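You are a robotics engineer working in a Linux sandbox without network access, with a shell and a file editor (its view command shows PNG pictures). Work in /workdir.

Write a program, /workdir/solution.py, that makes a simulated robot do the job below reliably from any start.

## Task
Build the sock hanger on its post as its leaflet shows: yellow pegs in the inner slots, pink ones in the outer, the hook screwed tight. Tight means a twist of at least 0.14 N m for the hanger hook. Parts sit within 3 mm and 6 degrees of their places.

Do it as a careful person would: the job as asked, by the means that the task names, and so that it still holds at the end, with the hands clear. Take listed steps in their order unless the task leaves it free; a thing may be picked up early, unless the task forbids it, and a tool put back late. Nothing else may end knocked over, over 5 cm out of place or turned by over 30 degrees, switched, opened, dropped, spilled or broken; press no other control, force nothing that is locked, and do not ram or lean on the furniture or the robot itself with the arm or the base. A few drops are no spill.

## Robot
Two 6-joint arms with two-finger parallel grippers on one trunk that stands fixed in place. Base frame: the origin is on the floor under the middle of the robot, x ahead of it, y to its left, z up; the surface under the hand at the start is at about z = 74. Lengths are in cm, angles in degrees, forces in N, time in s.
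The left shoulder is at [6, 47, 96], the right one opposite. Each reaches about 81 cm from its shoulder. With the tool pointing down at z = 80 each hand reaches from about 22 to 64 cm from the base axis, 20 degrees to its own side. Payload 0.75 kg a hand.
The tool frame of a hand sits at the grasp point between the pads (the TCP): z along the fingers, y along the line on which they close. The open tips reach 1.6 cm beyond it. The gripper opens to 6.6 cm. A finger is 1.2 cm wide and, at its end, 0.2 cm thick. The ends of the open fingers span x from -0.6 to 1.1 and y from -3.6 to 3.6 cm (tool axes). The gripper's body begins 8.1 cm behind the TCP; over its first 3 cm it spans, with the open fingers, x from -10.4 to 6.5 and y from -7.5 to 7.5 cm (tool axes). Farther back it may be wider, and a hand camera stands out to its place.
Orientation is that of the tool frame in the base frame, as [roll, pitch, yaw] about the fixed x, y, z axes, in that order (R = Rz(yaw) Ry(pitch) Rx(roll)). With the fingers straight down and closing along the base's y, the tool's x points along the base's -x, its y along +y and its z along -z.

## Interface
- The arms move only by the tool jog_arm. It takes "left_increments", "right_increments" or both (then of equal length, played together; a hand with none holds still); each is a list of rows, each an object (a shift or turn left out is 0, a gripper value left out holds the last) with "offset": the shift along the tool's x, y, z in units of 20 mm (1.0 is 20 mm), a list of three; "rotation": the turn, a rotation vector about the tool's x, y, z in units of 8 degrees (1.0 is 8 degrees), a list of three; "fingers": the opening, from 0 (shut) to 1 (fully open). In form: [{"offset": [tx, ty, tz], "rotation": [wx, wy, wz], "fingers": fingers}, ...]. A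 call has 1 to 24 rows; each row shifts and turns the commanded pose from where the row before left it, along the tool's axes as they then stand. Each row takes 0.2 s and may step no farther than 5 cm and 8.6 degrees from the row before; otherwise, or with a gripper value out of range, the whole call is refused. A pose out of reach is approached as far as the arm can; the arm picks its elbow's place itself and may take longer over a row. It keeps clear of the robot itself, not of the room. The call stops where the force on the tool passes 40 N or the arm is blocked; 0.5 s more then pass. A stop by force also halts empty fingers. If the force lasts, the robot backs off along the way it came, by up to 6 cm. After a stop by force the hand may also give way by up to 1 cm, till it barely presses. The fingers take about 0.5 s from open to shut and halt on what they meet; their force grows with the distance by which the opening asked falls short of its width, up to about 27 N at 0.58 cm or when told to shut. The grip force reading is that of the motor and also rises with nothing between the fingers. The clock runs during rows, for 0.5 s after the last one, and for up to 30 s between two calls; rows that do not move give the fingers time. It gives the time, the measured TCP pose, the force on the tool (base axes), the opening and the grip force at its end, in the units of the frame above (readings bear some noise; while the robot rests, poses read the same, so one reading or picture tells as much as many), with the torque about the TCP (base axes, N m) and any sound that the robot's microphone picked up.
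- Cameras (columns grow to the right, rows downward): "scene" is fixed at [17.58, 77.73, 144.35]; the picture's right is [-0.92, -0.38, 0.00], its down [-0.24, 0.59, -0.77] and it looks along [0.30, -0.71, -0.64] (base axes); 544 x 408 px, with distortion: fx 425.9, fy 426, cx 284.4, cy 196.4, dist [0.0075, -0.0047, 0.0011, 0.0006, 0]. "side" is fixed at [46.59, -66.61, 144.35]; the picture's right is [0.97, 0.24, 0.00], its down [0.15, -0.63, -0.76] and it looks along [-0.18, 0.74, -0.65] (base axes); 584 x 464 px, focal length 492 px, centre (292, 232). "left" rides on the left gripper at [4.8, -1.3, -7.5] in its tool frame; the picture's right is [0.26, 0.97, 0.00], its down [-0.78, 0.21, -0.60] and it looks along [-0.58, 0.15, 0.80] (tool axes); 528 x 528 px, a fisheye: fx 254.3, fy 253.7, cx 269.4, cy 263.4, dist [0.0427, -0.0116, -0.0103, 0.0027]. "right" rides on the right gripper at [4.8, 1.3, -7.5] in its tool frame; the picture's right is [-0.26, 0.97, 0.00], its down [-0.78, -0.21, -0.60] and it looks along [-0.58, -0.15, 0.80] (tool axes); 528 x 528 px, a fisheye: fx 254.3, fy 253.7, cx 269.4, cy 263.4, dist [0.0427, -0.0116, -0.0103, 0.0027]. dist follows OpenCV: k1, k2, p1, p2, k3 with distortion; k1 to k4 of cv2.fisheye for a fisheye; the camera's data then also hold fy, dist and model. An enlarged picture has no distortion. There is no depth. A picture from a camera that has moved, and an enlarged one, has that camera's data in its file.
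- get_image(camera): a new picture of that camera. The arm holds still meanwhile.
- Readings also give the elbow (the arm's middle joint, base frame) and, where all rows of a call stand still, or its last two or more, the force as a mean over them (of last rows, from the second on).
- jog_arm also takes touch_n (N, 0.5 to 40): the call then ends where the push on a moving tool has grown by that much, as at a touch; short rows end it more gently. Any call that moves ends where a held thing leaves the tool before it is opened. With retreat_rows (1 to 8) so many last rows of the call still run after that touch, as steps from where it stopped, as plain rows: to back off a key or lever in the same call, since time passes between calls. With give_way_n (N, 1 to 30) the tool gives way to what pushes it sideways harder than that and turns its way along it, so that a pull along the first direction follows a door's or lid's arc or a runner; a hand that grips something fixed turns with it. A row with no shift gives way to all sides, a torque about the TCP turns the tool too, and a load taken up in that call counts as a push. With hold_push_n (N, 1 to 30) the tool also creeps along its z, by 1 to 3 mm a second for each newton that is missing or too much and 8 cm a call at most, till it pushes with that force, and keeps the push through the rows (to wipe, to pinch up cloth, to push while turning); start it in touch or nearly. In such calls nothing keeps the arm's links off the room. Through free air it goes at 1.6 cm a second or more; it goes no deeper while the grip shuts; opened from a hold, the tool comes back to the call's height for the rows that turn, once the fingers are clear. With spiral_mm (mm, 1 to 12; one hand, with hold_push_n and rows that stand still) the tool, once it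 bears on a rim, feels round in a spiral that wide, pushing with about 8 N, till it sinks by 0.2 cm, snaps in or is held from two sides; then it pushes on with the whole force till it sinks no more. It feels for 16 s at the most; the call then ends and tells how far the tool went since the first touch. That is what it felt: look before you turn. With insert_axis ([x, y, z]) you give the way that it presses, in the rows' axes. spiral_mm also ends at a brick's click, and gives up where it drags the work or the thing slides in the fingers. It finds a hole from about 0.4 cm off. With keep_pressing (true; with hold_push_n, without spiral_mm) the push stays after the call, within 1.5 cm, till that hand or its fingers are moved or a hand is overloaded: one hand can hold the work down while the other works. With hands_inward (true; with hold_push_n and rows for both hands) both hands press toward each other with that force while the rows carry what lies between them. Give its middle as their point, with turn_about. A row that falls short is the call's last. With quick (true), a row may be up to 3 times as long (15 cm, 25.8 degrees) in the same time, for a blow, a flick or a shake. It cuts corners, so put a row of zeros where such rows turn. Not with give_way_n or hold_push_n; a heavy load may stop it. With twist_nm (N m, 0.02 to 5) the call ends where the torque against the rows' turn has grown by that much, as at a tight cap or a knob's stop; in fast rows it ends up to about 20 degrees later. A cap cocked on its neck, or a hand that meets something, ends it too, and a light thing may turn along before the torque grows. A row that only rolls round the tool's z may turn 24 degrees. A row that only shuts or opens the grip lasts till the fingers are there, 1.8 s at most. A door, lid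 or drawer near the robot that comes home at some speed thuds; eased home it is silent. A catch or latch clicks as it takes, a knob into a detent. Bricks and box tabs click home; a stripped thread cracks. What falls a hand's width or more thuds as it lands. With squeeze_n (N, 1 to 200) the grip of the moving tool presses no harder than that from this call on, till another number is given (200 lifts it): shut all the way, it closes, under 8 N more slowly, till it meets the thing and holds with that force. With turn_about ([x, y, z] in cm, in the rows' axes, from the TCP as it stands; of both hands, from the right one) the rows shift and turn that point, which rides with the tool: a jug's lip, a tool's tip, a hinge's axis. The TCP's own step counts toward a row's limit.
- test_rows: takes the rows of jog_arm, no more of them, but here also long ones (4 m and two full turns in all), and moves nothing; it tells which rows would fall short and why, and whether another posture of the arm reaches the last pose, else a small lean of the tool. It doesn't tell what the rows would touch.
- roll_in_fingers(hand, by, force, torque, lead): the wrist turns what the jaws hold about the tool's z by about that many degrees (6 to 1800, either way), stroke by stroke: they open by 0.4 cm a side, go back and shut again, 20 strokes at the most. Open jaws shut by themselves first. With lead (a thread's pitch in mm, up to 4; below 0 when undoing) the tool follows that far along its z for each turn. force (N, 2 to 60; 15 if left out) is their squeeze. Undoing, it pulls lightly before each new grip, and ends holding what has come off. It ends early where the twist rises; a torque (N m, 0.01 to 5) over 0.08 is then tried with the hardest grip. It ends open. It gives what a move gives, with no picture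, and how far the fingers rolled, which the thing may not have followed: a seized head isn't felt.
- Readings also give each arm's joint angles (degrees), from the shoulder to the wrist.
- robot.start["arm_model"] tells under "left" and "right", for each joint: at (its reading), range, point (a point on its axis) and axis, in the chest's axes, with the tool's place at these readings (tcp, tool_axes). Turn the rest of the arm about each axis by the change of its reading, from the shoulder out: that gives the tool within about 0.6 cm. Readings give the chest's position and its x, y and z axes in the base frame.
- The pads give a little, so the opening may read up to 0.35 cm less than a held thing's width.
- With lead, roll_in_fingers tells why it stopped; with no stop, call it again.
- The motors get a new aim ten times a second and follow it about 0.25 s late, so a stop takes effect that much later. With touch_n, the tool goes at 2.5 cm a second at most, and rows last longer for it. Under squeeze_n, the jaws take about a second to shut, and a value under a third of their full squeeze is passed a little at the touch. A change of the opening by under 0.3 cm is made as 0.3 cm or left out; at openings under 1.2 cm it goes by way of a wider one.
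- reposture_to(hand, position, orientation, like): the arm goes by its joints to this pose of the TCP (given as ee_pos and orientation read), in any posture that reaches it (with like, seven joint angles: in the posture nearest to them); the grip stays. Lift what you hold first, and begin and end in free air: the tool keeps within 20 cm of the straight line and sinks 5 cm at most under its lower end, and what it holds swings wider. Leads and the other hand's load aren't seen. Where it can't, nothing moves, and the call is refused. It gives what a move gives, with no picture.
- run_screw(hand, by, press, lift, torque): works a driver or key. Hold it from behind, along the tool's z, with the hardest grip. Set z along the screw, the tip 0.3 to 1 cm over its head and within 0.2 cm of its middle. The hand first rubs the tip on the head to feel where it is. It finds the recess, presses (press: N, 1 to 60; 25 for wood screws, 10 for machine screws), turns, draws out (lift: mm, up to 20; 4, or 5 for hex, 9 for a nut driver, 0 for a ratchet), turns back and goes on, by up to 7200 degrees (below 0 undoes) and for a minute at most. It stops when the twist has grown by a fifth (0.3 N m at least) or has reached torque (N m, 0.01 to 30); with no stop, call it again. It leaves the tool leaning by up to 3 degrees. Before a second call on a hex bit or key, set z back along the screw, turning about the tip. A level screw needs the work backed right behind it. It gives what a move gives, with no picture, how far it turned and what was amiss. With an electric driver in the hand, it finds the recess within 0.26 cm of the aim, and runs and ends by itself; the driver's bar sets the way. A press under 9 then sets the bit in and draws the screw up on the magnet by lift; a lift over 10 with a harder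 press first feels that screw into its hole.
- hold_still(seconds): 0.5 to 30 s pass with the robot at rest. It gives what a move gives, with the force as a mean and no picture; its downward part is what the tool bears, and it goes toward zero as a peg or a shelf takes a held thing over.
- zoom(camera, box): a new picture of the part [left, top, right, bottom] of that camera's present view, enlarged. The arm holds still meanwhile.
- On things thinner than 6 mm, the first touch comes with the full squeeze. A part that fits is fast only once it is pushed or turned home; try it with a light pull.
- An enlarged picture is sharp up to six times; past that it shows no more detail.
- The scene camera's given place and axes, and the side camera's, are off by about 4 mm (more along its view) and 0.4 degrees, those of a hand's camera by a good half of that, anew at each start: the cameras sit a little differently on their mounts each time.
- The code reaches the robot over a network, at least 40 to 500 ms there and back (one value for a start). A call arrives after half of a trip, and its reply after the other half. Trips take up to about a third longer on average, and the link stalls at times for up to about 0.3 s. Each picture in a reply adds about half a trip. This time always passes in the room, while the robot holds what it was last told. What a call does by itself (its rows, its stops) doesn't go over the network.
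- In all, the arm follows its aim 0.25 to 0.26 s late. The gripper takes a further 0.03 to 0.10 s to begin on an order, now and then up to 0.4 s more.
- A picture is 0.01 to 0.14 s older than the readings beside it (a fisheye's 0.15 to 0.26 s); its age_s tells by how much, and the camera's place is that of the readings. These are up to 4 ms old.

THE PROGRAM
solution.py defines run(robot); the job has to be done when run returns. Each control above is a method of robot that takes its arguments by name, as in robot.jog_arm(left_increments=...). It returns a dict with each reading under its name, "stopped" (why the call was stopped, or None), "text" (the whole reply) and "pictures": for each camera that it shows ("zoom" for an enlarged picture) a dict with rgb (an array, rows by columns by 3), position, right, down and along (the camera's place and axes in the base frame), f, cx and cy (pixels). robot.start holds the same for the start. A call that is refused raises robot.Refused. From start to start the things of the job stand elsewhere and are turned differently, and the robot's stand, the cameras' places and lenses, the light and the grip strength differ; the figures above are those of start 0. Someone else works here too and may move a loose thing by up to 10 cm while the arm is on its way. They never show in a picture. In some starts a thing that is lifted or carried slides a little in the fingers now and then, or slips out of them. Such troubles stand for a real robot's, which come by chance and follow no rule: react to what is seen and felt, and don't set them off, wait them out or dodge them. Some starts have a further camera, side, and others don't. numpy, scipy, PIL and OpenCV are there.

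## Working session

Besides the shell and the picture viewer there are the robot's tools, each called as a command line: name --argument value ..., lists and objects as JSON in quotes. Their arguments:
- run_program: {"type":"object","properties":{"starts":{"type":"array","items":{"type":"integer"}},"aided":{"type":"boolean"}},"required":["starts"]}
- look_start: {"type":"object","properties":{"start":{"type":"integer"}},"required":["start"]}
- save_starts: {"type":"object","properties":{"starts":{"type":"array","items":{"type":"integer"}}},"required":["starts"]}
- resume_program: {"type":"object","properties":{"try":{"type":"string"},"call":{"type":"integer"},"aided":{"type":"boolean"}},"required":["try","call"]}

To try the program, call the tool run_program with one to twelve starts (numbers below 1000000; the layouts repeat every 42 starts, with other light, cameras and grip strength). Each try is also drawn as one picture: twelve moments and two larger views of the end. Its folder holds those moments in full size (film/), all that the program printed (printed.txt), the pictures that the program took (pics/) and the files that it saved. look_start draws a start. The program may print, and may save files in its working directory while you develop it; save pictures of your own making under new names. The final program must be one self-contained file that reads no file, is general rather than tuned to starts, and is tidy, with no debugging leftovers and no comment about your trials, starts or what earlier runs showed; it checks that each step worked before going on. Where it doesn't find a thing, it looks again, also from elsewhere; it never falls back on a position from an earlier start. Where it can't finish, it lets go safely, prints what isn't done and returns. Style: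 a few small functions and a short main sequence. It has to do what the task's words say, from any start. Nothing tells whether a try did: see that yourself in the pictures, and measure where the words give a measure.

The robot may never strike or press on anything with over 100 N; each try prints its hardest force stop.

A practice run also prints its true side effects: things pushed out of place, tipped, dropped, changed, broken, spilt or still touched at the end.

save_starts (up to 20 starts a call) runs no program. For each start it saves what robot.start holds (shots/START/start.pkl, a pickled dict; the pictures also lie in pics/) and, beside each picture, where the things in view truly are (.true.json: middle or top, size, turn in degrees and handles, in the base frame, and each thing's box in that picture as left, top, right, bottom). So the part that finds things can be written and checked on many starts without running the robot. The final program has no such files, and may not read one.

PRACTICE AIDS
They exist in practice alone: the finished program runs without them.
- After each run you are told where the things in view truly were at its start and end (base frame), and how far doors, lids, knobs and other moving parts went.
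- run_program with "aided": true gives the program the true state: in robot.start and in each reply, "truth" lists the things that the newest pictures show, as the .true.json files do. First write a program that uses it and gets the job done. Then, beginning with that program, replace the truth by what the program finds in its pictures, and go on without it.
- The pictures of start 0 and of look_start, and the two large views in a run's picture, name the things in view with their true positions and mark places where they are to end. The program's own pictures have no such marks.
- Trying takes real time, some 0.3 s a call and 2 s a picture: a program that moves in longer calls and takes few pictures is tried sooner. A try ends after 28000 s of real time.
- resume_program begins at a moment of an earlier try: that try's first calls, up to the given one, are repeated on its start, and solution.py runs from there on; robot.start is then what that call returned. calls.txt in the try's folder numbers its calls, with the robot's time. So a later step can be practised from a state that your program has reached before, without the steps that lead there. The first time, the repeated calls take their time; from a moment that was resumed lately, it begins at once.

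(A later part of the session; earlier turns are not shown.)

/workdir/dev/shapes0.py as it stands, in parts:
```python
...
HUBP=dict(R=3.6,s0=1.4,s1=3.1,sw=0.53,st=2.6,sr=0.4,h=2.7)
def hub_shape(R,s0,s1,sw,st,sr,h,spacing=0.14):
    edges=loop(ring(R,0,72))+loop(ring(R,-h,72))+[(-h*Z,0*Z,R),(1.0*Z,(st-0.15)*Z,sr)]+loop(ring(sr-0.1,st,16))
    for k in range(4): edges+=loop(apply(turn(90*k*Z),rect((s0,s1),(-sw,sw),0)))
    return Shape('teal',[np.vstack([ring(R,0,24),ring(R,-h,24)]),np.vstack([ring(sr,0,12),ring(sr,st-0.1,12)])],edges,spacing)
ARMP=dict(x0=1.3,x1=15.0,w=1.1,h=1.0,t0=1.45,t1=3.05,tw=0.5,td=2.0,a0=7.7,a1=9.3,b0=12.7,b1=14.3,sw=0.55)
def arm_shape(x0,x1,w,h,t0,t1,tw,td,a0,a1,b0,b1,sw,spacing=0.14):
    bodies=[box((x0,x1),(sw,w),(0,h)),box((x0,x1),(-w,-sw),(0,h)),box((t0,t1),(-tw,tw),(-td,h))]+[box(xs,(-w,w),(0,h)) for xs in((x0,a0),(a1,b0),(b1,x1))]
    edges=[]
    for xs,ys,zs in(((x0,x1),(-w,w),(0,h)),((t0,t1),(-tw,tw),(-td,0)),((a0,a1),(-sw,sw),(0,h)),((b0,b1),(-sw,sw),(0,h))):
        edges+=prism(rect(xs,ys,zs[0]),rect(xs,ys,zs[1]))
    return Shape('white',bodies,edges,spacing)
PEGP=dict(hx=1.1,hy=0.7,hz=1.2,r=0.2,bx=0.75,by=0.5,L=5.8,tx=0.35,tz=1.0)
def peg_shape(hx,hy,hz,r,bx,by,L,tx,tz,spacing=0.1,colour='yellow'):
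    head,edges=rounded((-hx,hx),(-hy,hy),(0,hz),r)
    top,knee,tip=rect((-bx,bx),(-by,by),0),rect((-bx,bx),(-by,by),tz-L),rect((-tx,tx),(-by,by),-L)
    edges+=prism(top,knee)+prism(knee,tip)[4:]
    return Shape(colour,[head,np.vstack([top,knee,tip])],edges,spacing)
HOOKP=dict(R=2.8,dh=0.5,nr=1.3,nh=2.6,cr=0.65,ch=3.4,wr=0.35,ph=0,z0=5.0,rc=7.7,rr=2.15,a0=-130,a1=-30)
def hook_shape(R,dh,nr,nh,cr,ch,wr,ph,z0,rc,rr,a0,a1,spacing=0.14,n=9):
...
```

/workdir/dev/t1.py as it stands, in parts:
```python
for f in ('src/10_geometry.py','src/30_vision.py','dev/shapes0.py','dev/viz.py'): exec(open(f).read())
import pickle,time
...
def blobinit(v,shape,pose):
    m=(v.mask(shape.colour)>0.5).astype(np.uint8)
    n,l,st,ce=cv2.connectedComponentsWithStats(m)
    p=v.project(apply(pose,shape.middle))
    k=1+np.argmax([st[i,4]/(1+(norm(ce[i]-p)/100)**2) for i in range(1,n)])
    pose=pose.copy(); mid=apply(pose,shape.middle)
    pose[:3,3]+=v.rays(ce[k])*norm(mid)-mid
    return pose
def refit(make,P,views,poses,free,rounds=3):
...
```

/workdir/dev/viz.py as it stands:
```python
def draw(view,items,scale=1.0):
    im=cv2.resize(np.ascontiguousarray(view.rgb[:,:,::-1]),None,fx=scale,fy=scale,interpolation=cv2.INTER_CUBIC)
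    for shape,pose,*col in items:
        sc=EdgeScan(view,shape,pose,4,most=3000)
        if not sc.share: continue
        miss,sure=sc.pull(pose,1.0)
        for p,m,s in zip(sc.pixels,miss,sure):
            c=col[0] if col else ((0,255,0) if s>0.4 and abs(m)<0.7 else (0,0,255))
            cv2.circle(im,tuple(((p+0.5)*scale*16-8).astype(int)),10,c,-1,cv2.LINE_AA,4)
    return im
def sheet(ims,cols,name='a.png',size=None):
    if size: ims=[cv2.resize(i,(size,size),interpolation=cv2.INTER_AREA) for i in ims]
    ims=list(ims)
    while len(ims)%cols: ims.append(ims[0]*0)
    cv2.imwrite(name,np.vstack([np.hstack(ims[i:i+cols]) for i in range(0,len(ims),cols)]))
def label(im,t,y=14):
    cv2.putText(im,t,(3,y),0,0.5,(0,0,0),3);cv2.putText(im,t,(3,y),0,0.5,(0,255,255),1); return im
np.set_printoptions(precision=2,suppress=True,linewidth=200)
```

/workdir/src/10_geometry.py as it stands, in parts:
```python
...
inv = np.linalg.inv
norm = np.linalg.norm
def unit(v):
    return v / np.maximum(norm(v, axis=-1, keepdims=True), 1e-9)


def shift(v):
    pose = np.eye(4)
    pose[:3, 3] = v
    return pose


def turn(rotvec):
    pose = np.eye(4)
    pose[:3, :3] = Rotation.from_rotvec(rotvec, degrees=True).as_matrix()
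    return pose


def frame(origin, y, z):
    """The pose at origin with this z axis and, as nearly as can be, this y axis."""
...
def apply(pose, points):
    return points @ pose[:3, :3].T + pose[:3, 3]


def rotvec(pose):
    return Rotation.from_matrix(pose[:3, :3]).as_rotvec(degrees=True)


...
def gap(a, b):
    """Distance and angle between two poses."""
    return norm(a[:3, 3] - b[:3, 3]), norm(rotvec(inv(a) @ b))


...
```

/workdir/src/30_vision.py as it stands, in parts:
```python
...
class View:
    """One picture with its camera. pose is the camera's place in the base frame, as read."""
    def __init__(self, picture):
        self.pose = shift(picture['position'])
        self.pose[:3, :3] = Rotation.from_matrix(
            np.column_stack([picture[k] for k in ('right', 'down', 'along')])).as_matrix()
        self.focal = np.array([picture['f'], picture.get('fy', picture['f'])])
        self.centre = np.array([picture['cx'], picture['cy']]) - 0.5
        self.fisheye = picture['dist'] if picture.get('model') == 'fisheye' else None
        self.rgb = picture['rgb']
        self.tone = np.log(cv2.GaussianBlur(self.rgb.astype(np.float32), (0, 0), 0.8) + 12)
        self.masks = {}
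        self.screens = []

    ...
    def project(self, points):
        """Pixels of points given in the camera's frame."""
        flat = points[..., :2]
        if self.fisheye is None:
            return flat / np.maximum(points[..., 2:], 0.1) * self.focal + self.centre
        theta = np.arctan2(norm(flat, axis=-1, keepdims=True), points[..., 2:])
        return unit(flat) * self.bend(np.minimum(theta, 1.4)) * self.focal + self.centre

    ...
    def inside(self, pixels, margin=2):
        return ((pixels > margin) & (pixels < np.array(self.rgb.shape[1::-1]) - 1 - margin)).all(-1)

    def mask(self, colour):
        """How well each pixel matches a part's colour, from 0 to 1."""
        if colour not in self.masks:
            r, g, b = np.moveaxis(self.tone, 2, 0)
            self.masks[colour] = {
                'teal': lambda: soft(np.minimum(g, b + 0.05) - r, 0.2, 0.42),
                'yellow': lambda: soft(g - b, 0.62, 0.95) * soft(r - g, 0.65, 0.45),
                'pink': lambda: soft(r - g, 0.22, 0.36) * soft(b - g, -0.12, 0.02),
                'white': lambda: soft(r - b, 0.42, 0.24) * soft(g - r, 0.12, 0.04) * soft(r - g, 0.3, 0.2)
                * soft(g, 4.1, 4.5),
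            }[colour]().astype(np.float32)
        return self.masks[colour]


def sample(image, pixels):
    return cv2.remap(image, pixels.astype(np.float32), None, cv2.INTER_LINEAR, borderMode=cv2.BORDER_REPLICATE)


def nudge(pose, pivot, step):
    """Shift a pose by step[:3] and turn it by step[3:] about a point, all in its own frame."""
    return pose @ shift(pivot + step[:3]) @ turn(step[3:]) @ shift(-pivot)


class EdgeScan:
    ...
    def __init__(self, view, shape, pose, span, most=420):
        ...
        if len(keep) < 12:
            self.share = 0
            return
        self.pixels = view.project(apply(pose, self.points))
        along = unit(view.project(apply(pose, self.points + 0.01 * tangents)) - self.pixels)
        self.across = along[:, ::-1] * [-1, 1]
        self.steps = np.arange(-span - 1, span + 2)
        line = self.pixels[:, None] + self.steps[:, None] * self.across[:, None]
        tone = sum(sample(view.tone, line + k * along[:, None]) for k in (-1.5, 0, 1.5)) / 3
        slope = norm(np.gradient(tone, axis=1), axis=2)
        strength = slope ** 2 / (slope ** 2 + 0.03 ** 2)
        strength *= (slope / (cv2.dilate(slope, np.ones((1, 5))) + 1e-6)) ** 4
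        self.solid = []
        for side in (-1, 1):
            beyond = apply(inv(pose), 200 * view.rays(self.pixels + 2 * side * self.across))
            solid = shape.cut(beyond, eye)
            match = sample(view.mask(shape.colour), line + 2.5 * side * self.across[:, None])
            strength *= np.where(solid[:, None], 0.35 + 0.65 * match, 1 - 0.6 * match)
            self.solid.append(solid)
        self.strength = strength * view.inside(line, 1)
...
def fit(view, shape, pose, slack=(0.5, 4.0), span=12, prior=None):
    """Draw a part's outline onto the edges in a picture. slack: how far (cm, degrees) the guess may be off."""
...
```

View /workdir/a.png

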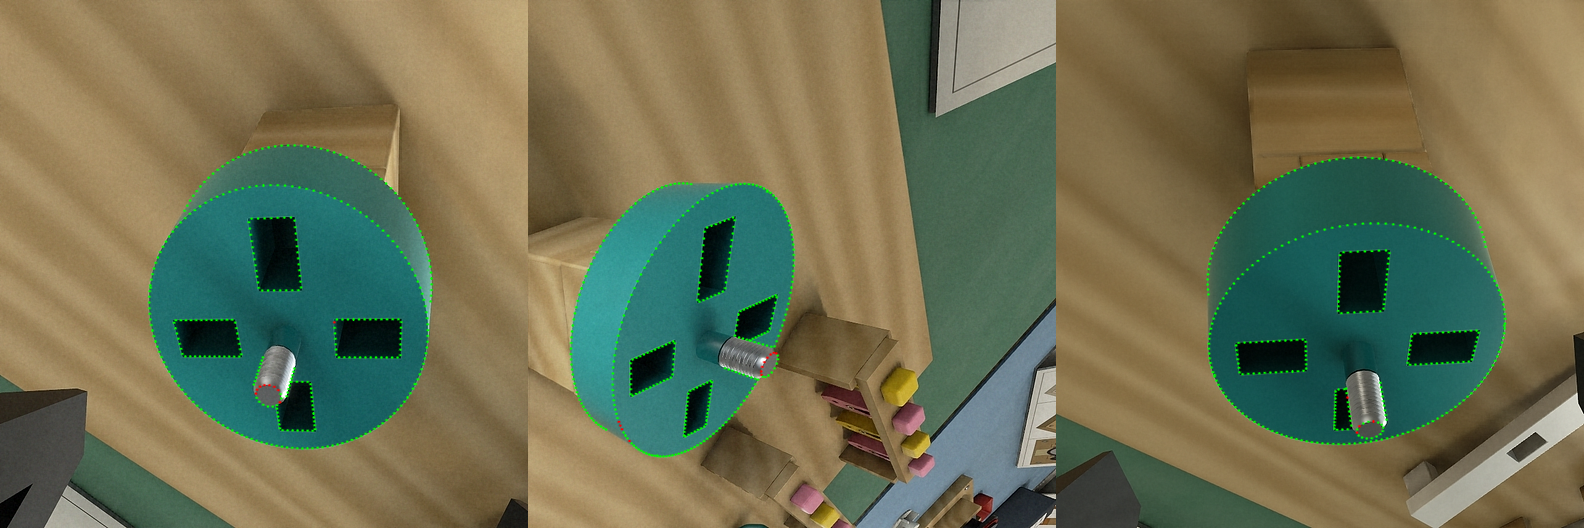

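```bash
cd /workdir; python3 - <<'E'
s=open('src/30_vision.py').read()
s=s.replace("""        self.tone = np.log(cv2.GaussianBlur(self.rgb.astype(np.float32), (0, 0), 0.8) + 12)
""","""        self.image = cv2.GaussianBlur(self.rgb.astype(np.float32), (0, 0), 0.8) + 12
""")
s=s.replace("np.moveaxis(self.tone, 2, 0)","np.moveaxis(np.log(self.image), 2, 0)")
s=s.replace("""        tone = sum(sample(view.tone, line + k * along[:, None]) for k in (-1.5, 0, 1.5)) / 3
        slope = norm(np.gradient(tone, axis=1), axis=2)
        strength = slope ** 2 / (slope ** 2 + 0.03 ** 2)
""","""        tone = sum(sample(view.image, line + k * along[:, None]) for k in (-1.5, 0, 1.5)) / 3
        slope = norm(np.gradient(tone, axis=1), axis=2)
        strength = slope ** 2 / (slope ** 2 + (0.03 * tone.mean(2)) ** 2)
""")
open('src/30_vision.py','w').write(s)
E
cat > dev/t2.py <<'E'
exec(open('dev/t1.py').read().split("if __name__")[0])
HUBP.update({'s0': 1.275, 's1': 2.925, 'sw': 0.525, 'st': 2.75, 'sr': 0.41, 'h': 2.2})
sh=hub_shape(**HUBP); out={}
for st,xy in ((11,[50.2,6]),(3,[45.2,1]),(0,[40.2,6])):
    log=[l for l in pickle.load(open(f'runs/009_start{st}/log.pkl','rb')) if l['tag']=='hub']
    H=shift([*xy,84.1])@turn(-45*Z); views=[];poses=[];rs=[]
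    for l in log:
        v=View(l['pic']); 
        if (v.mask('teal')>0.5).sum()<20000 or (st==0 and l['hand']=='right'): continue
        p=blobinit(v,sh,inv(v.pose)@H)
        f=fit(v,sh,p,(1.5,6),span=48)
        if f.match>0.5: views.append(v);poses.append(f.pose);rs.append(l)
    print(st,len(views),len(log))
    if st==11: sh=refit(hub_shape,HUBP,views[::2],poses[::2],['s0','s1','sw','st','sr','h'],8)
    out[st]=[(l['hand'],l['r'],v.pose,fit(v,sh,p,(1.5,6),span=8).pose,l['cmd'],H) for l,v,p in zip(rs,views,poses)]
pickle.dump(out,open('dev/hubobs.pkl','wb'))
for h,r,C,p,cmd,H in out[11][::2]:
    Ct=H@inv(p); E=Ct@inv(C); tcp=np.array(r[h+'_ee_pos'])
    print(h[0],'tcp err',apply(E,tcp)-tcp,'rot',rotvec(E),np.array(r[h+'_joint angles']).round())
E
python3 dev/t2.py
```

```text
11 16 64
{'R': 3.6, 's0': 1.271, 's1': 2.936, 'sw': 0.533, 'st': 2.865, 'sr': 0.395, 'h': 2.207}
3 32 64
0 20 64
l tcp err [-0.69 -0.35 -0.18] rot [-1.2  -1.14 -0.72] [ 50.  45.   0.  45. -17.  83.  78.]
l tcp err [-0.5  -0.26 -0.25] rot [-0.76 -1.29 -0.06] [  36.   50.    0.   36.   16.   94. -175.]
l tcp err [-0.18 -0.03 -0.33] rot [-0.73 -1.6   0.3 ] [32. 29.  0. 88. 32. 61. -2.]
l tcp err [-0.19  0.13 -0.5 ] rot [-0.34 -1.61  0.56] [24. 39.  0. 75. 50. 74. -2.]
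r tcp err [-0.   -0.81 -0.52] rot [-2.59  1.42  1.01] [53. 44.  0. 48. -3. 62. 68.]
r tcp err [ 0.37 -0.96 -0.6 ] rot [-2.72  1.44  0.82] [  49.   42.    0.   57.   -4.   49. -106.]
r tcp err [-0.09 -0.92 -0.38] rot [-2.38  1.72  1.52] [48. 46.  0. 43.  7. 73. 41.]
r tcp err [ 0.16 -0.78 -0.47] rot [-2.75  1.25  0.35] [ 57.  46.   0.  44. -14.  65. 105.]
```

```bash
cd /workdir; cat > dev/t3.py <<'E'
exec(open('dev/t1.py').read().split("if __name__")[0])
HUBP.update({'s0': 1.27, 's1': 2.93, 'sw': 0.53, 'st': 2.9, 'sr': 0.4, 'h': 2.2})
sh=hub_shape(**HUBP); out={}
for st,xy in ((11,[50.2,6]),(3,[45.2,1]),(0,[40.2,6])):
    log=[l for l in pickle.load(open(f'runs/009_start{st}/log.pkl','rb')) if l['tag']=='hub']
    H=shift([*xy,84.0])@turn(-45*Z); out[st]=[]; ms=[]
    for l in log:
        v=View(l['pic']); 
        if (v.mask('teal')>0.5).sum()<20000 or (st==0 and l['hand']=='right'): continue
        p=blobinit(v,sh,inv(v.pose)@H)
        f=fit(v,sh,p,(1.5,4),span=48); ms.append(f.match)
        if f.match>0.6: out[st].append((l['hand'],l['r'],v.pose,f.pose,l['cmd'],H))
    print(st,np.array(ms))
pickle.dump(out,open('dev/hubobs.pkl','wb'))
E
python3 dev/t3.py
cat > dev/t4.py <<'E'
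exec(open('dev/t1.py').read().split("if __name__")[0])
out=pickle.load(open('dev/hubobs.pkl','rb'))
def chain(h,q):
    s=-1 if h=='left' else 1
    fr=[shift([6,-47*s,96])@turn(q[0]*Z)]
    fr.append(fr[-1]@turn(q[1]*Y)); fr.append(fr[-1]@shift([6,0,30])@turn(q[2]*Y)); fr.append(fr[-1]@turn(q[3]*Z))
    fr.append(fr[-1]@shift(30*Z)@turn(q[4]*Y)); fr.append(fr[-1]@turn(q[5]*Z)); fr.append(fr[-1]@shift(20*Z)); return fr
AX=[Z,Y,Y,Z,Y,Z]
def qs(h,r):
    s=-1 if h=='left' else 1; j=r[h+'_joint angles']; return np.array([s*j[0],j[1],j[3],s*j[4],j[5],s*j[6]])
def P(r,h):
    T=shift(r[h+'_ee_pos']); T[:3,:3]=Rotation.from_euler('xyz',r[h+'_orientation'],degrees=True).as_matrix(); return T
for st in out:
  for hand in('left','right'):
    rows=[]
    for h,r,C,p,cmd,H in out[st]:
        if h!=hand: continue
        q=qs(h,r); fr=chain(h,q); T=P(r,h)
        Ct=H@inv(p); E=Ct@inv(C); tcp=T[:3,3]
        e=np.r_[apply(E,tcp)-tcp,rotvec(E)]
        J=np.array([np.r_[np.cross(f[:3,:3]@a,tcp-f[:3,3])*np.pi/180,f[:3,:3]@a] for f,a in zip(fr,AX)]).T
        rows.append((q,e,J,T,fr,gap(fr[-1],T)))
    if len(rows)<10: continue
    print(st,hand,len(rows),'fk gap',np.max([r[5] for r in rows],0))
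    es=np.array([r[1] for r in rows]); print('  raw mean',es.mean(0),'sd',es.std(0))
    dq=np.array([np.linalg.solve(r[2],r[1]) for r in rows]); print('  dq mean',dq.mean(0),'sd',dq.std(0))
    W=np.array([1,1,1,.3,.3,.3])
    for name in('offs','offs+mount','offs+mount+grav'):
        A=[];b=[]
        for q,e,J,T,fr,_ in rows:
            cols=[J]
            if 'mount' in name:
                R=T[:3,:3]; cols.append(np.block([[R,0*R],[0*R,R]]))
            if 'grav' in name:
                com=T[:3,3]-10*T[:3,2]
                tau=np.array([np.cross(com-f[:3,3],-Z)@(f[:3,:3]@a) for f,a in zip(fr,AX)])/10
                cols.append((J*tau)[:,1:])
            A.append(np.hstack(cols)*W[:,None]); b.append(e*W)
        A=np.vstack(A);b=np.concatenate(b); x=np.linalg.solve(A.T@A+0.02*np.eye(A.shape[1]),A.T@b)
        res=(b-A@x).reshape(-1,6)/W
        print('  ',name,'res',res.std(0),'x',x)
    if st==11:
        for (q,e,J,T,fr,_),rr in list(zip(rows,res))[:10]: print('     ',q.round(),np.linalg.solve(J,e))
E
python3 dev/t4.py
```

```text
11 [0.78 0.25 0.25 0.25 0.78 0.28 0.24 0.76 0.76 0.24 0.27 0.24 0.76 0.28 0.25 0.27 0.29 0.23 0.22 0.27 0.78 0.27 0.36 0.26 0.33 0.28 0.74 0.36 0.29 0.22 0.26 0.25 0.77 0.2  0.77 0.24 0.28 0.23 0.77
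 0.29 0.24 0.2  0.77 0.22 0.26 0.24 0.24 0.74 0.24 0.75 0.2  0.77 0.27 0.26 0.32 0.24 0.22 0.21 0.22 0.23 0.77 0.25 0.22 0.22]
3 [0.25 0.26 0.28 0.77 0.26 0.27 0.77 0.77 0.36 0.3  0.79 0.79 0.78 0.77 0.77 0.77 0.77 0.77 0.75 0.76 0.27 0.26 0.27 0.32 0.28 0.82 0.28 0.75 0.29 0.26 0.27 0.25 0.77 0.78 0.22 0.73 0.76 0.77 0.21
 0.23 0.78 0.71 0.22 0.76 0.76 0.82 0.22 0.24 0.19 0.77 0.34 0.28 0.68 0.21 0.22 0.27 0.77 0.76 0.77 0.76 0.76 0.27 0.3  0.21]
0 [0.77 0.77 0.27 0.78 0.25 0.74 0.22 0.76 0.81 0.26 0.75 0.76 0.26 0.77 0.26 0.73 0.73 0.73 0.78 0.32 0.25 0.26 0.31 0.34 0.78 0.72 0.72 0.72 0.25 0.24 0.75 0.76]
3 left 15 fk gap [0.14 0.16]
  raw mean [-0.38 -0.34 -0.82  0.19 -0.47  3.04] sd [0.13 0.1  0.28 0.57 0.83 0.43]
  dq mean [ -0.6    6.86 -12.62  -0.45   4.01  -5.6 ] sd [ 0.17  9.94 20.    1.01  9.31  3.91]
   offs res [0.13 0.08 0.28 0.46 0.79 0.3 ] x [-0.62  0.6   0.2   0.5  -1.08 -3.04]
   offs+mount res [0.14 0.08 0.28 0.51 0.84 0.25] x [-0.41  0.14  0.26  0.56 -0.93 -1.51 -0.22  0.06  0.55 -0.2   0.56 -1.47]
   offs+mount+grav res [0.13 0.08 0.27 0.5  0.84 0.27] x [-0.39 -0.57  0.49  0.44 -0.88 -1.51 -0.24  0.07  0.57 -0.16  0.51 -1.47  0.14 -0.13  0.28  0.76 -0.  ]
3 right 17 fk gap [0.14 0.21]
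  raw mean [ 0.23 -0.24 -0.73 -3.69 -1.37  0.85] sd [0.25 0.39 0.52 0.64 0.8  0.79]
  dq mean [ 0.6   1.38 -0.81 -3.04  1.83 -0.3 ] sd [0.16 1.8  4.23 0.47 1.79 0.74]
   offs res [0.14 0.23 0.43 0.71 0.55 0.17] x [ 0.56  2.11 -2.3  -2.91  2.57 -0.72]
   offs+mount res [0.14 0.21 0.42 0.67 0.57 0.17] x [ 0.47  2.25 -2.39 -2.89  2.46 -0.4   0.13 -0.07 -0.11  0.11  0.05 -0.4 ]
   offs+mount+grav res [0.13 0.2  0.37 0.57 0.51 0.16] x [ 0.48 -0.69  1.88 -2.91  2.48 -0.37  0.1  -0.08 -0.18  0.07  0.03 -0.37  0.54 -1.36 -0.13  0.14  0.  ]
0 left 19 fk gap [0.13 0.18]
  raw mean [ 0.31  0.47 -0.48  1.34 -0.06 -3.25] sd [0.13 0.13 0.09 0.86 0.49 0.57]
  dq mean [ 0.45  0.88 -0.64  0.57  1.21  3.51] sd [0.34 0.53 0.9  0.63 0.76 0.73]
   offs res [0.11 0.13 0.07 0.48 0.49 0.51] x [ 0.4   0.87 -0.64  0.65  1.23  3.41]
   offs+mount res [0.06 0.12 0.07 0.48 0.34 0.52] x [ 0.42  0.57 -0.41  0.71  1.14  1.71  0.11  0.04  0.15 -0.21 -0.31  1.7 ]
   offs+mount+grav res [0.06 0.11 0.04 0.48 0.34 0.53] x [ 0.41  1.21 -0.38  0.73  1.14  1.7   0.11  0.04  0.17 -0.23 -0.3   1.7  -0.13 -0.02 -0.04  0.47 -0.  ]
```

```bash
cd /workdir; cat > dev/t5.py <<'E'
exec(open('dev/t1.py').read().split("if __name__")[0])
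HUBP.update({'s0': 1.27, 's1': 2.93, 'sw': 0.53, 'st': 2.9, 'sr': 0.4, 'h': 2.2})
sh=hub_shape(**HUBP)
log=[l for l in pickle.load(open(f'runs/009_start11/log.pkl','rb')) if l['tag']=='hub']
H=shift([50.2,6,84.0])@turn(-45*Z); ims=[]
for l in log[1:4]:
    v=View(l['pic']); p=blobinit(v,sh,inv(v.pose)@H)
    f=fit(v,sh,p,(1.5,4),span=48)
    ims.append(draw(v,[(sh,p,(255,0,0)),(sh,f.pose)]))
sheet(ims,3)
E
python3 dev/t5.py
```

```text
(no output)
```

View /workdir/a.png

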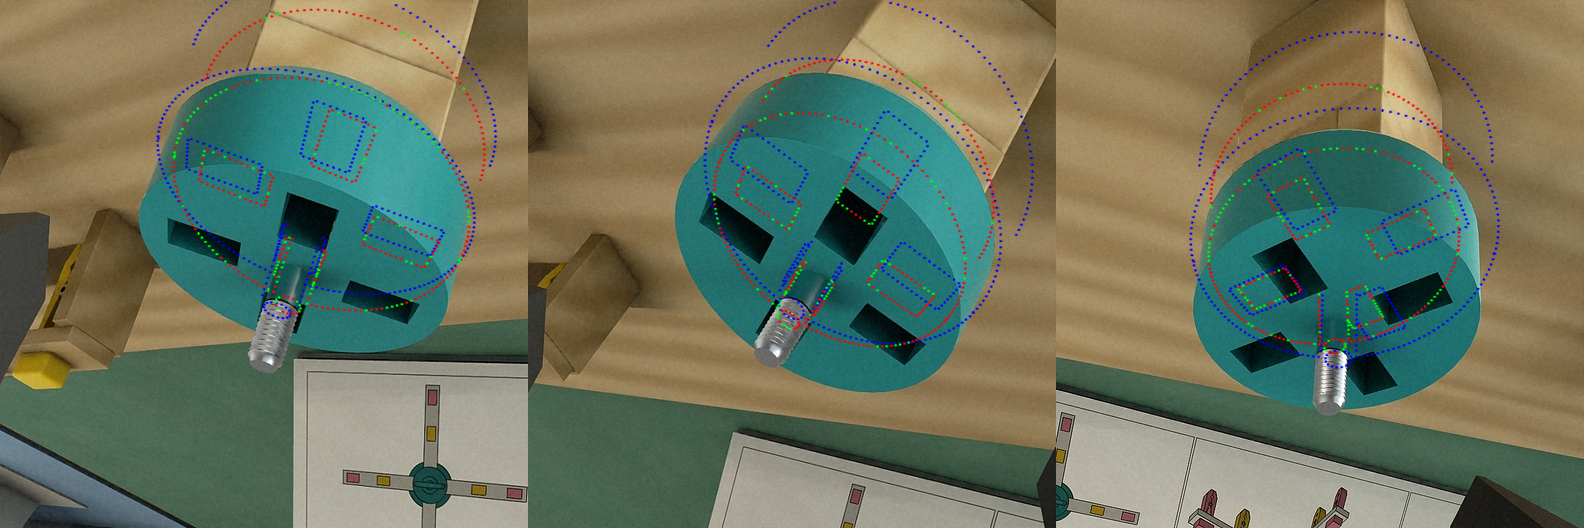

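```bash
cd /workdir; cat >> src/30_vision.py <<'E'


def match_outlines(view, shape, poses, reach):
    """Slide the silhouette of each pose (all about one point) by up to reach over the part's colour.

    Gives (score, pose) pairs, the best first."""
    middle = apply(poses[0], shape.middle)
    facing = frame(0 * Z, Y, middle)
    cell = shape.size / 32
    focal, half, slide = norm(middle) / cell, 42, int(reach / cell) + 1
    axis = np.arange(-half - slide, half + slide + 1) / focal
    rays = apply(facing, np.dstack([*np.meshgrid(axis, axis), np.ones((len(axis),) * 2)]))
    pixels = view.project(rays)
    known = view.inside(pixels, 0) & (rays[..., 2] > 0.1)
    for solids, place, grow in view.screens:
        known &= sample(silhouette(view, solids, place), pixels) == 0
    patch = np.where(known, 2 * sample(view.mask(shape.colour), pixels) - 1, -0.1).astype(np.float32)
    away = norm(np.dstack(np.mgrid[-slide:slide + 1, -slide:slide + 1]), axis=2) / slide
    found = []
    for pose in poses:
        stencil = np.zeros((2 * half + 1,) * 2, np.uint8)
        local = inv(facing) @ pose
        for body in shape.corners:
            p = apply(local, body)
            corners = ((p[:, :2] / np.maximum(p[:, 2:], 0.1) * focal + half) * 8).astype(np.int32)
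            cv2.fillConvexPoly(stencil, cv2.convexHull(corners), 1, shift=3)
        halo = cv2.dilate(stencil, np.ones((5, 5), np.uint8)) - stencil
        scores = cv2.matchTemplate(patch, (stencil - 0.5 * halo).astype(np.float32), cv2.TM_CCORR)
        scores -= 0.5 * halo.sum() + 0.05 * stencil.sum() * away ** 2
        row, col = np.unravel_index(scores.argmax(), scores.shape)
        moved = unit(apply(facing, np.array([col - slide, row - slide, focal]))) * norm(middle)
        found.append((scores[row, col] * cell ** 2, shift(moved - middle) @ pose))
    return sorted(found, key=lambda f: -f[0])


def silhouette(view, solids, pose):
    """The pixels that bodies at this pose in the camera's frame cover."""
    covered = np.zeros(view.rgb.shape[:2], np.uint8)
    for body in solids.corners:
        points = apply(pose, body)
        points = (points[:, None] + np.linspace(0, 1, 9)[:, None, None, None] * (points - points[:, None])).reshape(-1, 3)
        points = points[points[:, 2] > 0.5]
        if len(points):
            cv2.fillConvexPoly(covered, cv2.convexHull(np.clip(view.project(points), -3e4, 3e4).astype(np.int32)), 1)
    return covered
E
sed -i 's/p=blobinit(v,sh,inv(v.pose)@H)/p=match_outlines(v,sh,[inv(v.pose)@H],3)[0][1]/; s/span=48/span=32/' dev/t3.py; python3 dev/t3.py; python3 dev/t4.py
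```

```text
11 [0.78 0.76 0.77 0.78 0.77 0.76 0.78 0.76 0.75 0.77 0.69 0.76 0.76 0.76 0.64 0.76 0.78 0.55 0.57 0.62 0.78 0.76 0.77 0.78 0.77 0.77 0.73 0.78 0.34 0.75 0.74 0.64 0.77 0.75 0.76 0.77 0.67 0.76 0.77
 0.75 0.77 0.74 0.77 0.76 0.75 0.69 0.71 0.74 0.71 0.75 0.7  0.77 0.75 0.75 0.77 0.74 0.74 0.77 0.77 0.77 0.77 0.76 0.76 0.77]
3 [0.78 0.77 0.78 0.77 0.77 0.77 0.76 0.76 0.78 0.78 0.79 0.78 0.78 0.77 0.78 0.77 0.77 0.78 0.75 0.76 0.76 0.76 0.77 0.76 0.77 0.81 0.64 0.74 0.77 0.69 0.68 0.78 0.77 0.78 0.77 0.73 0.76 0.77 0.78
 0.75 0.78 0.7  0.75 0.76 0.75 0.82 0.78 0.75 0.78 0.77 0.79 0.28 0.68 0.77 0.77 0.78 0.77 0.76 0.77 0.76 0.76 0.78 0.72 0.77]
0 [0.77 0.77 0.78 0.78 0.77 0.73 0.77 0.77 0.79 0.78 0.75 0.76 0.76 0.76 0.79 0.72 0.73 0.73 0.78 0.78 0.73 0.77 0.76 0.77 0.78 0.72 0.72 0.72 0.62 0.33 0.76 0.76]
11 left 29 fk gap [0.11 0.22]
  raw mean [-0.31 -0.06 -0.37 -0.48 -1.29  0.1 ] sd [0.34 0.28 0.38 0.66 0.67 0.43]
  dq mean [-0.4  -1.2   3.1  -0.88 -2.95  1.69] sd [0.23 1.4  2.26 1.39 1.28 1.66]
   offs res [0.32 0.22 0.37 0.49 0.68 0.25] x [-0.42 -0.42  1.26 -0.1  -1.73  0.52]
   offs+mount res [0.32 0.23 0.37 0.42 0.69 0.28] x [-0.41 -0.53  1.39 -0.05 -1.81  0.33 -0.04  0.01  0.06  0.17 -0.35  0.18]
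   offs+mount+grav res [0.28 0.2  0.36 0.42 0.72 0.25] x [-0.36 -0.2  -0.86 -0.51 -1.91  0.29 -0.09  0.    0.28  0.23 -0.63  0.17 -0.15  0.88  2.05  0.17  0.01]
      [-50.  45.  45.  17.  83. -78.] [-0.79 -2.56  5.43  0.29 -4.24 -1.37]
      [-37.  16. 106. -27.  24.  28.] [-0.33 -0.63  1.87 -2.08 -2.84  2.44]
      [-36.  20.  96. -26.  36.  12.] [-0.34 -0.83  2.28 -1.46 -3.16  1.73]
      [-57.  39.  64.  33.  66. -66.] [-0.82 -1.52  3.47  0.6  -3.26 -1.79]
      [-44.  35.  69.   0.  58. -78.] [-0.66 -1.46  3.33  0.41 -3.71 -0.45]
      [-59.  35.  73.  39.  63. -77.] [-0.89 -1.1   2.67  0.64 -2.65 -1.95]
      [-26.  43.  56. -35.  77. 107.] [-0.24 -1.27  3.19 -0.4  -2.92  1.47]
      [-36.  50.  36. -16.  94. 175.] [-0.58 -3.48  7.26  0.27 -5.21  0.97]
      [-36.  50.  36. -16.  94. 175.] [-0.6  -3.52  7.32  0.32 -5.25  0.94]
      [-32.  24.  99. -50.  39. 176.] [-0.53 -0.48  1.51 -0.9  -2.21  1.41]
11 right 32 fk gap [0.14 0.2 ]
  raw mean [ 0.08 -0.93 -0.73 -2.56  1.34  0.98] sd [0.2  0.19 0.17 0.42 0.34 0.97]
  dq mean [-0.71  0.66 -0.65  0.58  2.95 -2.28] sd [0.14 0.27 0.5  0.47 0.48 0.57]
   offs res [0.11 0.12 0.13 0.21 0.17 0.24] x [-0.57  0.51 -0.33  0.09  2.65 -1.79]
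   offs+mount res [0.04 0.03 0.08 0.25 0.14 0.13] x [-0.55  0.85 -0.97 -0.14  2.86 -0.83  0.22  0.03 -0.07 -0.43  0.19 -0.82]
   offs+mount+grav res [0.04 0.03 0.06 0.24 0.16 0.12] x [-0.56  1.63 -0.09 -0.1   2.6  -0.85  0.21  0.03 -0.03 -0.4   0.14 -0.84 -0.14 -0.26  0.25  0.81  0.  ]
      [53. 44. 48. -3. 62. 68.] [-0.53  0.74 -1.    0.42  3.07 -1.91]
      [ 54.  47.  45. -12.  64.  18.] [-0.63  0.45 -0.41  0.4   2.76 -1.93]
      [52. 47. 42. -2. 64. 48.] [-0.62  0.48 -0.4   0.53  2.82 -1.98]
      [56. 42. 60. -7. 51. 52.] [-0.53  0.6  -0.67  0.55  2.96 -2.12]
      [ 40.  34.  82.  39.  28. -84.] [-0.93  1.08 -0.99  0.77  3.74 -2.79]
      [ 52.  38.  64.  -4.  46. -11.] [-0.8   0.38 -0.08  0.85  2.62 -2.58]
      [  49.   42.   57.   -4.   49. -106.] [-0.88  1.08 -1.62  0.6   3.39 -2.42]
      [ 55.  45.  48. -13.  62. -12.] [-0.76  0.27 -0.07  0.43  2.59 -2.04]
      [ 49.  48.  46.   7.  60. -50.] [-0.82  0.75 -0.88  0.24  3.25 -2.1 ]
      [ 52.  32.  80. -13.  29.  11.] [-0.79  0.47 -0.05  1.65  2.29 -3.37]
3 left 32 fk gap [0.14 0.17]
  raw mean [-0.29 -0.38 -0.63 -0.09 -0.28  2.82] sd [0.16 0.19 0.49 0.93 0.93 0.51]
  dq mean [ -0.53   5.55 -10.24  -0.53   3.06  -4.85] sd [ 0.29  9.55 18.97  1.47  8.65  4.18]
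   offs res [0.18 0.18 0.5  0.49 0.92 0.34] x [-0.5   0.35  0.43  0.17 -1.27 -2.9 ]
   offs+mount res [0.16 0.16 0.47 0.57 0.87 0.32] x [-0.28 -0.42  1.06  0.13 -1.38 -1.39 -0.18  0.    0.58 -0.09  0.42 -1.37]
   offs+mount+grav res [0.15 0.17 0.47 0.5  0.85 0.34] x [-0.25 -0.98  0.21 -0.08 -1.35 -1.37 -0.2  -0.    0.74 -0.09  0.21 -1.36  0.07  0.3   1.04  0.58 -0.01]
3 right 31 fk gap [0.14 0.21]
  raw mean [ 0.2  -0.24 -0.63 -3.41 -1.48  0.72] sd [0.3  0.44 0.45 0.64 0.71 1.03]
  dq mean [ 0.56 -0.16  2.23 -2.91  0.55  0.71] sd [0.15 4.62 9.47 0.56 3.76 2.87]
   offs res [0.13 0.21 0.34 0.6  0.45 0.2 ] x [ 0.52  1.96 -2.05 -2.91  2.4  -0.61]
   offs+mount res [0.13 0.17 0.34 0.6  0.46 0.2 ] x [ 0.5   2.04 -2.2  -2.91  2.4  -0.32  0.08 -0.11 -0.03  0.05 -0.   -0.33]
   offs+mount+grav res [0.12 0.16 0.31 0.54 0.43 0.22] x [ 0.55  0.98  2.16 -3.    2.37 -0.26  0.06 -0.11  0.    0.01  0.03 -0.27  0.18 -1.34 -0.07  0.13 -0.01]
0 left 31 fk gap [0.13 0.2 ]
  raw mean [ 0.26  0.39 -0.5   1.25 -0.35 -3.23] sd [0.19 0.22 0.13 0.95 0.86 0.85]
  dq mean [ 0.51  0.89 -0.55  0.41  1.23  3.76] sd [0.38 0.51 0.77 0.95 0.77 1.14]
   offs res [0.11 0.15 0.11 0.52 0.54 0.67] x [ 0.37  0.83 -0.49  0.72  1.13  3.39]
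   offs+mount res [0.08 0.13 0.1  0.51 0.53 0.66] x [ 0.38  0.56 -0.38  0.77  1.19  1.69  0.11  0.04  0.18 -0.06  0.    1.68]
   offs+mount+grav res [0.08 0.14 0.06 0.48 0.48 0.64] x [ 0.4   1.27 -0.07  0.7   1.31  1.69  0.09  0.05  0.25 -0.09 -0.07  1.68 -0.15 -0.15  0.56  0.48  0.02]
```

```bash
cd /workdir; sed -i 's/    if st==11:/    if hand=="left":/; s/for (q,e,J,T,fr,_),rr in list(zip(rows,res))\[:10\]: print.*/for (q,e,J,T,fr,_),rr in list(zip(rows,res))[:18]: print("     ",q.round(),T[:3,3],rr)/; s/^        print(.  .,name,.*//' dev/t4.py; python3 dev/t4.py | grep -v -e dq -e raw; grep -n "^l" runs/009_start11/printed.txt | cut -c1-170 | head -8
```

```text
11 left 29 fk gap [0.11 0.22]
      [-50.  45.  45.  17.  83. -78.] [47.49  6.19 93.84] [-0.33  0.14 -0.03  0.12 -0.69  0.67]
      [-37.  16. 106. -27.  24.  28.] [44.56 13.5  90.99] [ 0.06 -0.06  0.19 -0.16 -0.35 -0.09]
      [-36.  20.  96. -26.  36.  12.] [46.01 12.05 92.61] [ 0.04 -0.05  0.18 -0.42 -0.24  0.04]
      [-57.  39.  64.  33.  66. -66.] [45.83  4.4  92.41] [-0.22 -0.04  0.16 -0.07 -1.16  0.41]
      [-44.  35.  69.   0.  58. -78.] [47.64  7.55 90.61] [-0.14 -0.03  0.04 -0.33 -0.45  0.16]
      [-59.  35.  73.  39.  63. -77.] [43.83  5.42 91.8 ] [-0.21 -0.17  0.2  -0.13 -1.23  0.43]
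      [-26.  43.  56. -35.  77. 107.] [51.41 11.89 92.34] [-0.04  0.14 -0.15 -0.45 -0.34  0.26]
      [-36.  50.  36. -16.  94. 175.] [48.81  9.21 93.37] [-0.3   0.12 -0.23 -0.52 -0.67  0.38]
      [-36.  50.  36. -16.  94. 175.] [48.9   9.23 93.44] [-0.31  0.11 -0.23 -0.49 -0.71  0.39]
      [-32.  24.  99. -50.  39. 176.] [44.58 11.8  89.57] [ 0.12 -0.16  0.13 -0.81 -0.63  0.36]
      [ -33.   15.  127. -110.   23.  113.] [40.26 16.14 86.76] [-0.03 -0.08 -0.01 -0.79 -0.24 -0.23]
      [-34.  15. 119. -74.  21. 175.] [41.37 14.85 88.13] [ 0.07 -0.18  0.17 -0.74 -0.64  0.2 ]
      [-32.  29.  88. -32.  61.   2.] [42.27 13.62 88.29] [-0.04  0.06 -0.12 -0.43  0.27 -0.  ]
      [-31.  19. 108. -60.  36.  29.] [42.63 13.69 89.54] [ 0.01 -0.02  0.05 -0.69  0.05 -0.28]
      [-23.  22. 112. -74.  42. 122.] [43.53 17.4  87.08] [ 0.16  0.19 -0.12 -0.44 -0.08  0.05]
      [-28.  69.  14. -36. 110. 138.] [49.3  11.12 89.36] [ 0.56 -0.12  0.91 -1.58 -2.95 -0.15]
      [-33.  24.  96. -33.  40. 155.] [45.16 12.72 88.93] [-1.21  0.72 -1.48  0.98  1.51  0.44]
      [-38.  15. 113. -39.  27.  55.] [39.19 13.82 88.47] [ 0.03 -0.13  0.11 -0.28 -0.09  0.05]
11 right 32 fk gap [0.14 0.2 ]
3 left 32 fk gap [0.14 0.17]
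      [-47.  14. 108. -11.  21.   6.] [39.51  8.82 91.8 ] [-0.21  0.13  0.01 -0.11  0.09  0.21]
      [-45.  19.  98. -19.  32.  -2.] [40.99  7.15 92.7 ] [-0.08  0.16  0.05  0.02 -1.18 -0.11]
      [-64.  44.  55.  33.  73. -70.] [40.93 -0.61 92.57] [-0.32 -0.11 -0.03 -0.15 -0.42  0.05]
      [-52.  36.  67.   4.  59. -88.] [42.73  2.53 90.74] [-0.2  -0.11  0.09  0.53 -0.98 -0.49]
      [-67.  40.  64.  38.  71. -80.] [38.61  0.5  91.36] [-0.26 -0.2   0.07 -0.85 -0.12  0.52]
      [-34.  39.  65. -35.  70. 104.] [46.48  7.08 92.24] [ 0.04  0.19 -0.06 -0.38  0.19  0.35]
      [-44.  47.  41. -13.  90. 175.] [43.53  3.98 94.1 ] [-0.08 -0.04  0.01 -0.11  0.03  0.45]
      [-44.  47.  41. -13.  89. 175.] [43.57  3.95 94.09] [-0.03 -0.04  0.   -0.15 -0.15  0.3 ]
      [-40.  24.  98. -46.  38. 175.] [40.04  6.99 89.64] [ 0.1   0.12 -0.05 -0.16 -0.08  0.11]
      [-41.  22. 100. -45.  35. 176.] [39.78  7.27 89.8 ] [ 0.15  0.05 -0.05 -0.4   0.14  0.37]
      [-43.  63.  14. -24. 104. 170.] [42.62  1.68 92.14] [ 0.1  -0.1   0.21 -0.55 -0.55  0.22]
      [-45.  68.   4. -21. 109. 176.] [42.23  1.62 91.97] [-0.31  0.04 -0.96  1.31  2.24  0.99]
      [-45.  69.   3. -21. 110. 176.] [42.04  1.82 91.43] [-0.35  0.22 -0.76  1.   -0.25  0.14]
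      [-45.  69.   5. -21. 110. 176.] [41.82  2.03 90.61] [-0.17  0.05 -0.15  0.16 -1.08  0.15]
      [-45.  69.   4. -21. 111. 175.] [41.71  2.02 90.61] [-0.15  0.01 -0.15  0.14 -1.03  0.21]
      [-45.  69.   4. -21. 111. 175.] [41.7   2.01 90.61] [-0.16 -0.01 -0.16  0.16 -1.01  0.17]
      [-45.  69.   5. -21. 110. 176.] [41.65  1.95 90.55] [-0.14  0.05 -0.14  0.09 -0.99  0.22]
      [-45.  68.   8. -20. 109. 175.] [41.76  2.01 90.39] [-0.12  0.   -0.13  0.04 -1.1   0.07]
3 right 31 fk gap [0.14 0.21]
0 left 31 fk gap [0.13 0.2 ]
      [-59.  30.  72.  18.  74. -90.] [37.18  6.28 93.82] [-0.03  0.07  0.05  0.31  0.04 -0.26]
      [-58.  34.  65.  13.  82.  23.] [36.97  5.9  93.18] [ 0.11  0.02  0.09 -0.2  -0.13  1.22]
      [-32.  46.  46. -30.  97.  80.] [45.22 10.55 94.36] [-0.16 -0.44 -0.07  1.17 -0.66  0.46]
      [ -49.   38.   52.   -2.   88. -106.] [40.87  5.61 96.43] [ 0.12  0.14 -0.04 -1.22  0.22 -0.7 ]
      [-48.   4. 123. -13.  16.   8.] [34.45 13.44 91.19] [ 0.03  0.04 -0.04  0.23 -0.15 -0.42]
      [-44.  38.  53. -11.  88. 102.] [41.39  6.78 95.76] [ 0.03 -0.08 -0.03 -0.04  0.69  0.81]
      [-45.   9. 114. -24.  27.   3.] [36.19 12.02 91.96] [ 0.01  0.04  0.03 -0.21  0.21 -1.47]
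      [ -60.   32.   66.   18.   81. -103.] [37.28  5.82 95.7 ] [ 0.04  0.06 -0.   -0.12 -0.47 -0.82]
      [-42.  30.  74. -16.  71. -65.] [40.67  8.78 92.57] [-0.04 -0.13  0.03  1.07 -0.23 -0.21]
      [-67.  30.  80.  36.  66. -80.] [35.88  4.11 92.21] [ 0.05  0.11 -0.03 -0.55  1.31  0.42]
      [-46.  30.  71.  -4.  72.  87.] [41.74  8.85 93.49] [-0.03 -0.15 -0.01 -0.18  0.05  0.61]
      [-52.  22.  91.   4.  49. -90.] [37.67  7.44 91.06] [ 0.09  0.12 -0.01  0.05  0.11 -0.91]
      [-70.  27.  88.  41.  65. -90.] [33.63  5.8  91.23] [ 0.18  0.13  0.13 -1.16  0.74  0.38]
      [-42.  42.  52. -16.  92. -17.] [41.42  7.62 93.22] [-0.14 -0.28 -0.07  0.78 -1.18  0.17]
      [-32.  26.  88. -38.  62. 112.] [41.54 11.95 91.33] [ 0.14 -0.11 -0.05  0.19  0.59  0.12]
      [-43.  28.  74. -15.  76. 174.] [38.6   9.35 93.77] [ 0.07 -0.1   0.02 -0.19  0.6  -0.06]
      [-43.  28.  74. -15.  76. 174.] [38.63  9.3  93.86] [ 0.1  -0.07  0.02 -0.02  0.46 -0.12]
      [-44.  28.  73. -15.  76. 174.] [38.56  9.04 94.13] [ 0.11 -0.02  0.02 -0.05  0.26 -0.06]
2:l  4.7 cmd [ 35.  35. 105.] err [ 0.09 -0.22 -0.18] [-0.3  0.2  0. ] [3.4, -1.7, 1.4] 6.59 [22.5, -8.2, 0.0, 101.5, 0.4, 86.8, 22.4] 
3:l  8.4 cmd [47.53  6.34 93.71] err [-0.04 -0.15  0.13] [-0.25  0.44 -0.2 ] [-5.8, 5.1, -1.3] 6.59 [50.2, 45.3, 0.0, 44.8, -16.7, 83.0, 77.6] 
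4:l  11.6 cmd [44.56 13.58 91.62] err [-0.   -0.08 -0.63] [ 0.4   0.8  -0.11] [4.5, -3.0, -1.3] 6.59 [37.0, 16.4, 0.0, 106.4, 26.6, 23.6, -28.4] 
5:l  13.4 cmd [46.22 11.99 92.46] err [-0.21  0.06  0.15] [-0.18 -0.37 -0.35] [-3.6, 2.2, -0.1] 6.59 [35.5, 19.9, 0.0, 96.0, 26.4, 35.6, -12.4] 
6:l  15.9 cmd [45.99  4.28 92.31] err [-0.16  0.12  0.1 ] [-0.42  0.41 -0.08] [-3.3, 5.3, -1.4] 6.59 [56.7, 38.8, 0.0, 63.8, -33.0, 65.5, 66.4] 
7:l  18.4 cmd [47.62  7.49 91.74] err [ 0.02  0.06 -1.13] [ 0.94  0.94 -0.22] [4.5, -4.8, -0.8] 6.59 [43.5, 35.3, 0.0, 68.9, -0.1, 58.1, 78.4] 
8:l  21.0 cmd [43.76  5.62 91.09] err [ 0.07 -0.2   0.71] [-1.22 -0.05  0.65] [0.0, 0.0, 1.0] 6.59 [59.2, 35.4, 0.0, 72.6, -39.1, 63.2, 76.7] 
9:l  25.5 cmd [51.55 12.07 92.04] err [-0.14 -0.18  0.3 ] [-0.14  0.31  0.57] [-6.8, 1.5, -0.6] 6.59 [26.5, 43.2, 0.0, 56.3, 34.8, 76.8, -107.1] 
```

```bash
cd /workdir; cat > dev/t6.py <<'E'
exec(open('dev/t1.py').read().split("if __name__")[0])
def P(r,h):
    T=shift(r[h+'_ee_pos']); T[:3,:3]=Rotation.from_euler('xyz',r[h+'_orientation'],degrees=True).as_matrix(); return T
def start(v,sh,G,span=32,spread=8,reach=2.5,n=30):
    rng=np.random.default_rng(0); p=inv(v.pose)@G
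    ps=[p]+[nudge(p,sh.middle,np.r_[0,0,0,rng.normal(0,spread/2,3)]) for _ in range(n)]
    fs=[fit(v,sh,q,(1.5,5),span=span) for s,q in match_outlines(v,sh,ps,reach)[:4]]
    f=max(fs,key=lambda f:f.match); print('%.2f'%f.match,end=' '); return f.pose
log=pickle.load(open('runs/008_start0/log.pkl','rb')); log7=pickle.load(open('runs/007_start0/log.pkl','rb'))
ims=[]
# peg
sh=peg_shape(**PEGP); views=[];poses=[]
for l in log:
    if l['tag']=='pegside':
        v=View(l['pic']); views.append(v); poses.append(start(v,sh,P(l['r'],'right')@shift(1.6*Z)@turn(180*X),48))
v=View(log[4]['pic']); views.append(v); poses.append(start(v,sh,P(log[4]['r'],'right')@shift(1.6*Z)@turn(180*X)))
sh=refit(peg_shape,PEGP,views,poses,['hy','hz','r','bx','by','L','tx','tz'],16); ims+=[draw(v,[(sh,p)]) for v,p in zip(views,poses)][1:]
# hook
sh=hook_shape(**HOOKP); views=[];poses=[]
for l in log7[:4]:
    v=View(l['pic']); views.append(v); poses.append(start(v,sh,shift([30.7,-19,74.9])@turn(90*Z)))
sh=refit(hook_shape,HOOKP,views,poses,['dh','nr','nh','cr','ch','wr','ph','z0','rc','rr','a0','a1'],24); ims+=[draw(v,[(sh,p)]) for v,p in zip(views,poses)]
# arm
sh=arm_shape(**ARMP); views=[];poses=[]
A=lambda c,yaw,tilt: shift(c)@turn(yaw*Z)@turn(tilt*Y)@shift(-sh.middle)
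for l in log:
    if l['tag']=='arm':
        v=View(l['pic']); views.append(v); poses.append(start(v,sh,A([29.2,35.4,76.8],-90,0)))
for l in [l for l in pickle.load(open('runs/009_start11/log.pkl','rb'))][:0]: pass
import json
for k,G in ((9,A([29.2,35.4,76.8],-90,0)),(10,A([42.1,14.5,75.5],168,9)),(10,A([53.8,14,75.5],-101,9)),(8,A([53.8,14,75.5],-101,9))):
    pic=json.load(open('runs/005_start0/pics/%03d_zoom.json'%k)); pic['rgb']=cv2.imread('runs/005_start0/pics/%03d_zoom.png'%k)[:,:,::-1].copy()
    v=View(pic); views.append(v); poses.append(start(v,sh,G,12))
sh=refit(arm_shape,ARMP,views,poses,['w','h','t0','t1','tw','td','a0','a1','b0','b1','sw'],16); ims+=[cv2.resize(draw(v,[(sh,p)]),(528,528)) for v,p in zip(views,poses)][:4]
sheet(ims,4,size=480)
E
python3 dev/t6.py
```

```text
0.70 0.61 0.45 0.66 0.55 {'hx': 1.1, 'hy': 0.661, 'hz': 1.192, 'r': 0.128, 'bx': 0.749, 'by': 0.492, 'L': 5.868, 'tx': 0.332, 'tz': 0.993}
0.66 0.53 0.48 0.49 {'R': 2.8, 'dh': 0.588, 'nr': 1.394, 'nh': 2.53, 'cr': 0.413, 'ch': 3.225, 'wr': 0.382, 'ph': -0.058, 'z0': 4.791, 'rc': 7.619, 'rr': 2.203, 'a0': -124.953, 'a1': -19.91}
0.69 0.71 0.72 0.70 0.68 0.66 {'x0': 1.3, 'x1': 15.0, 'w': 1.103, 'h': 0.936, 't0': 1.322, 't1': 2.85, 'tw': 0.477, 'td': 2.02, 'a0': 7.516, 'a1': 8.619, 'b0': 12.369, 'b1': 14.034, 'sw': 0.576}
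```

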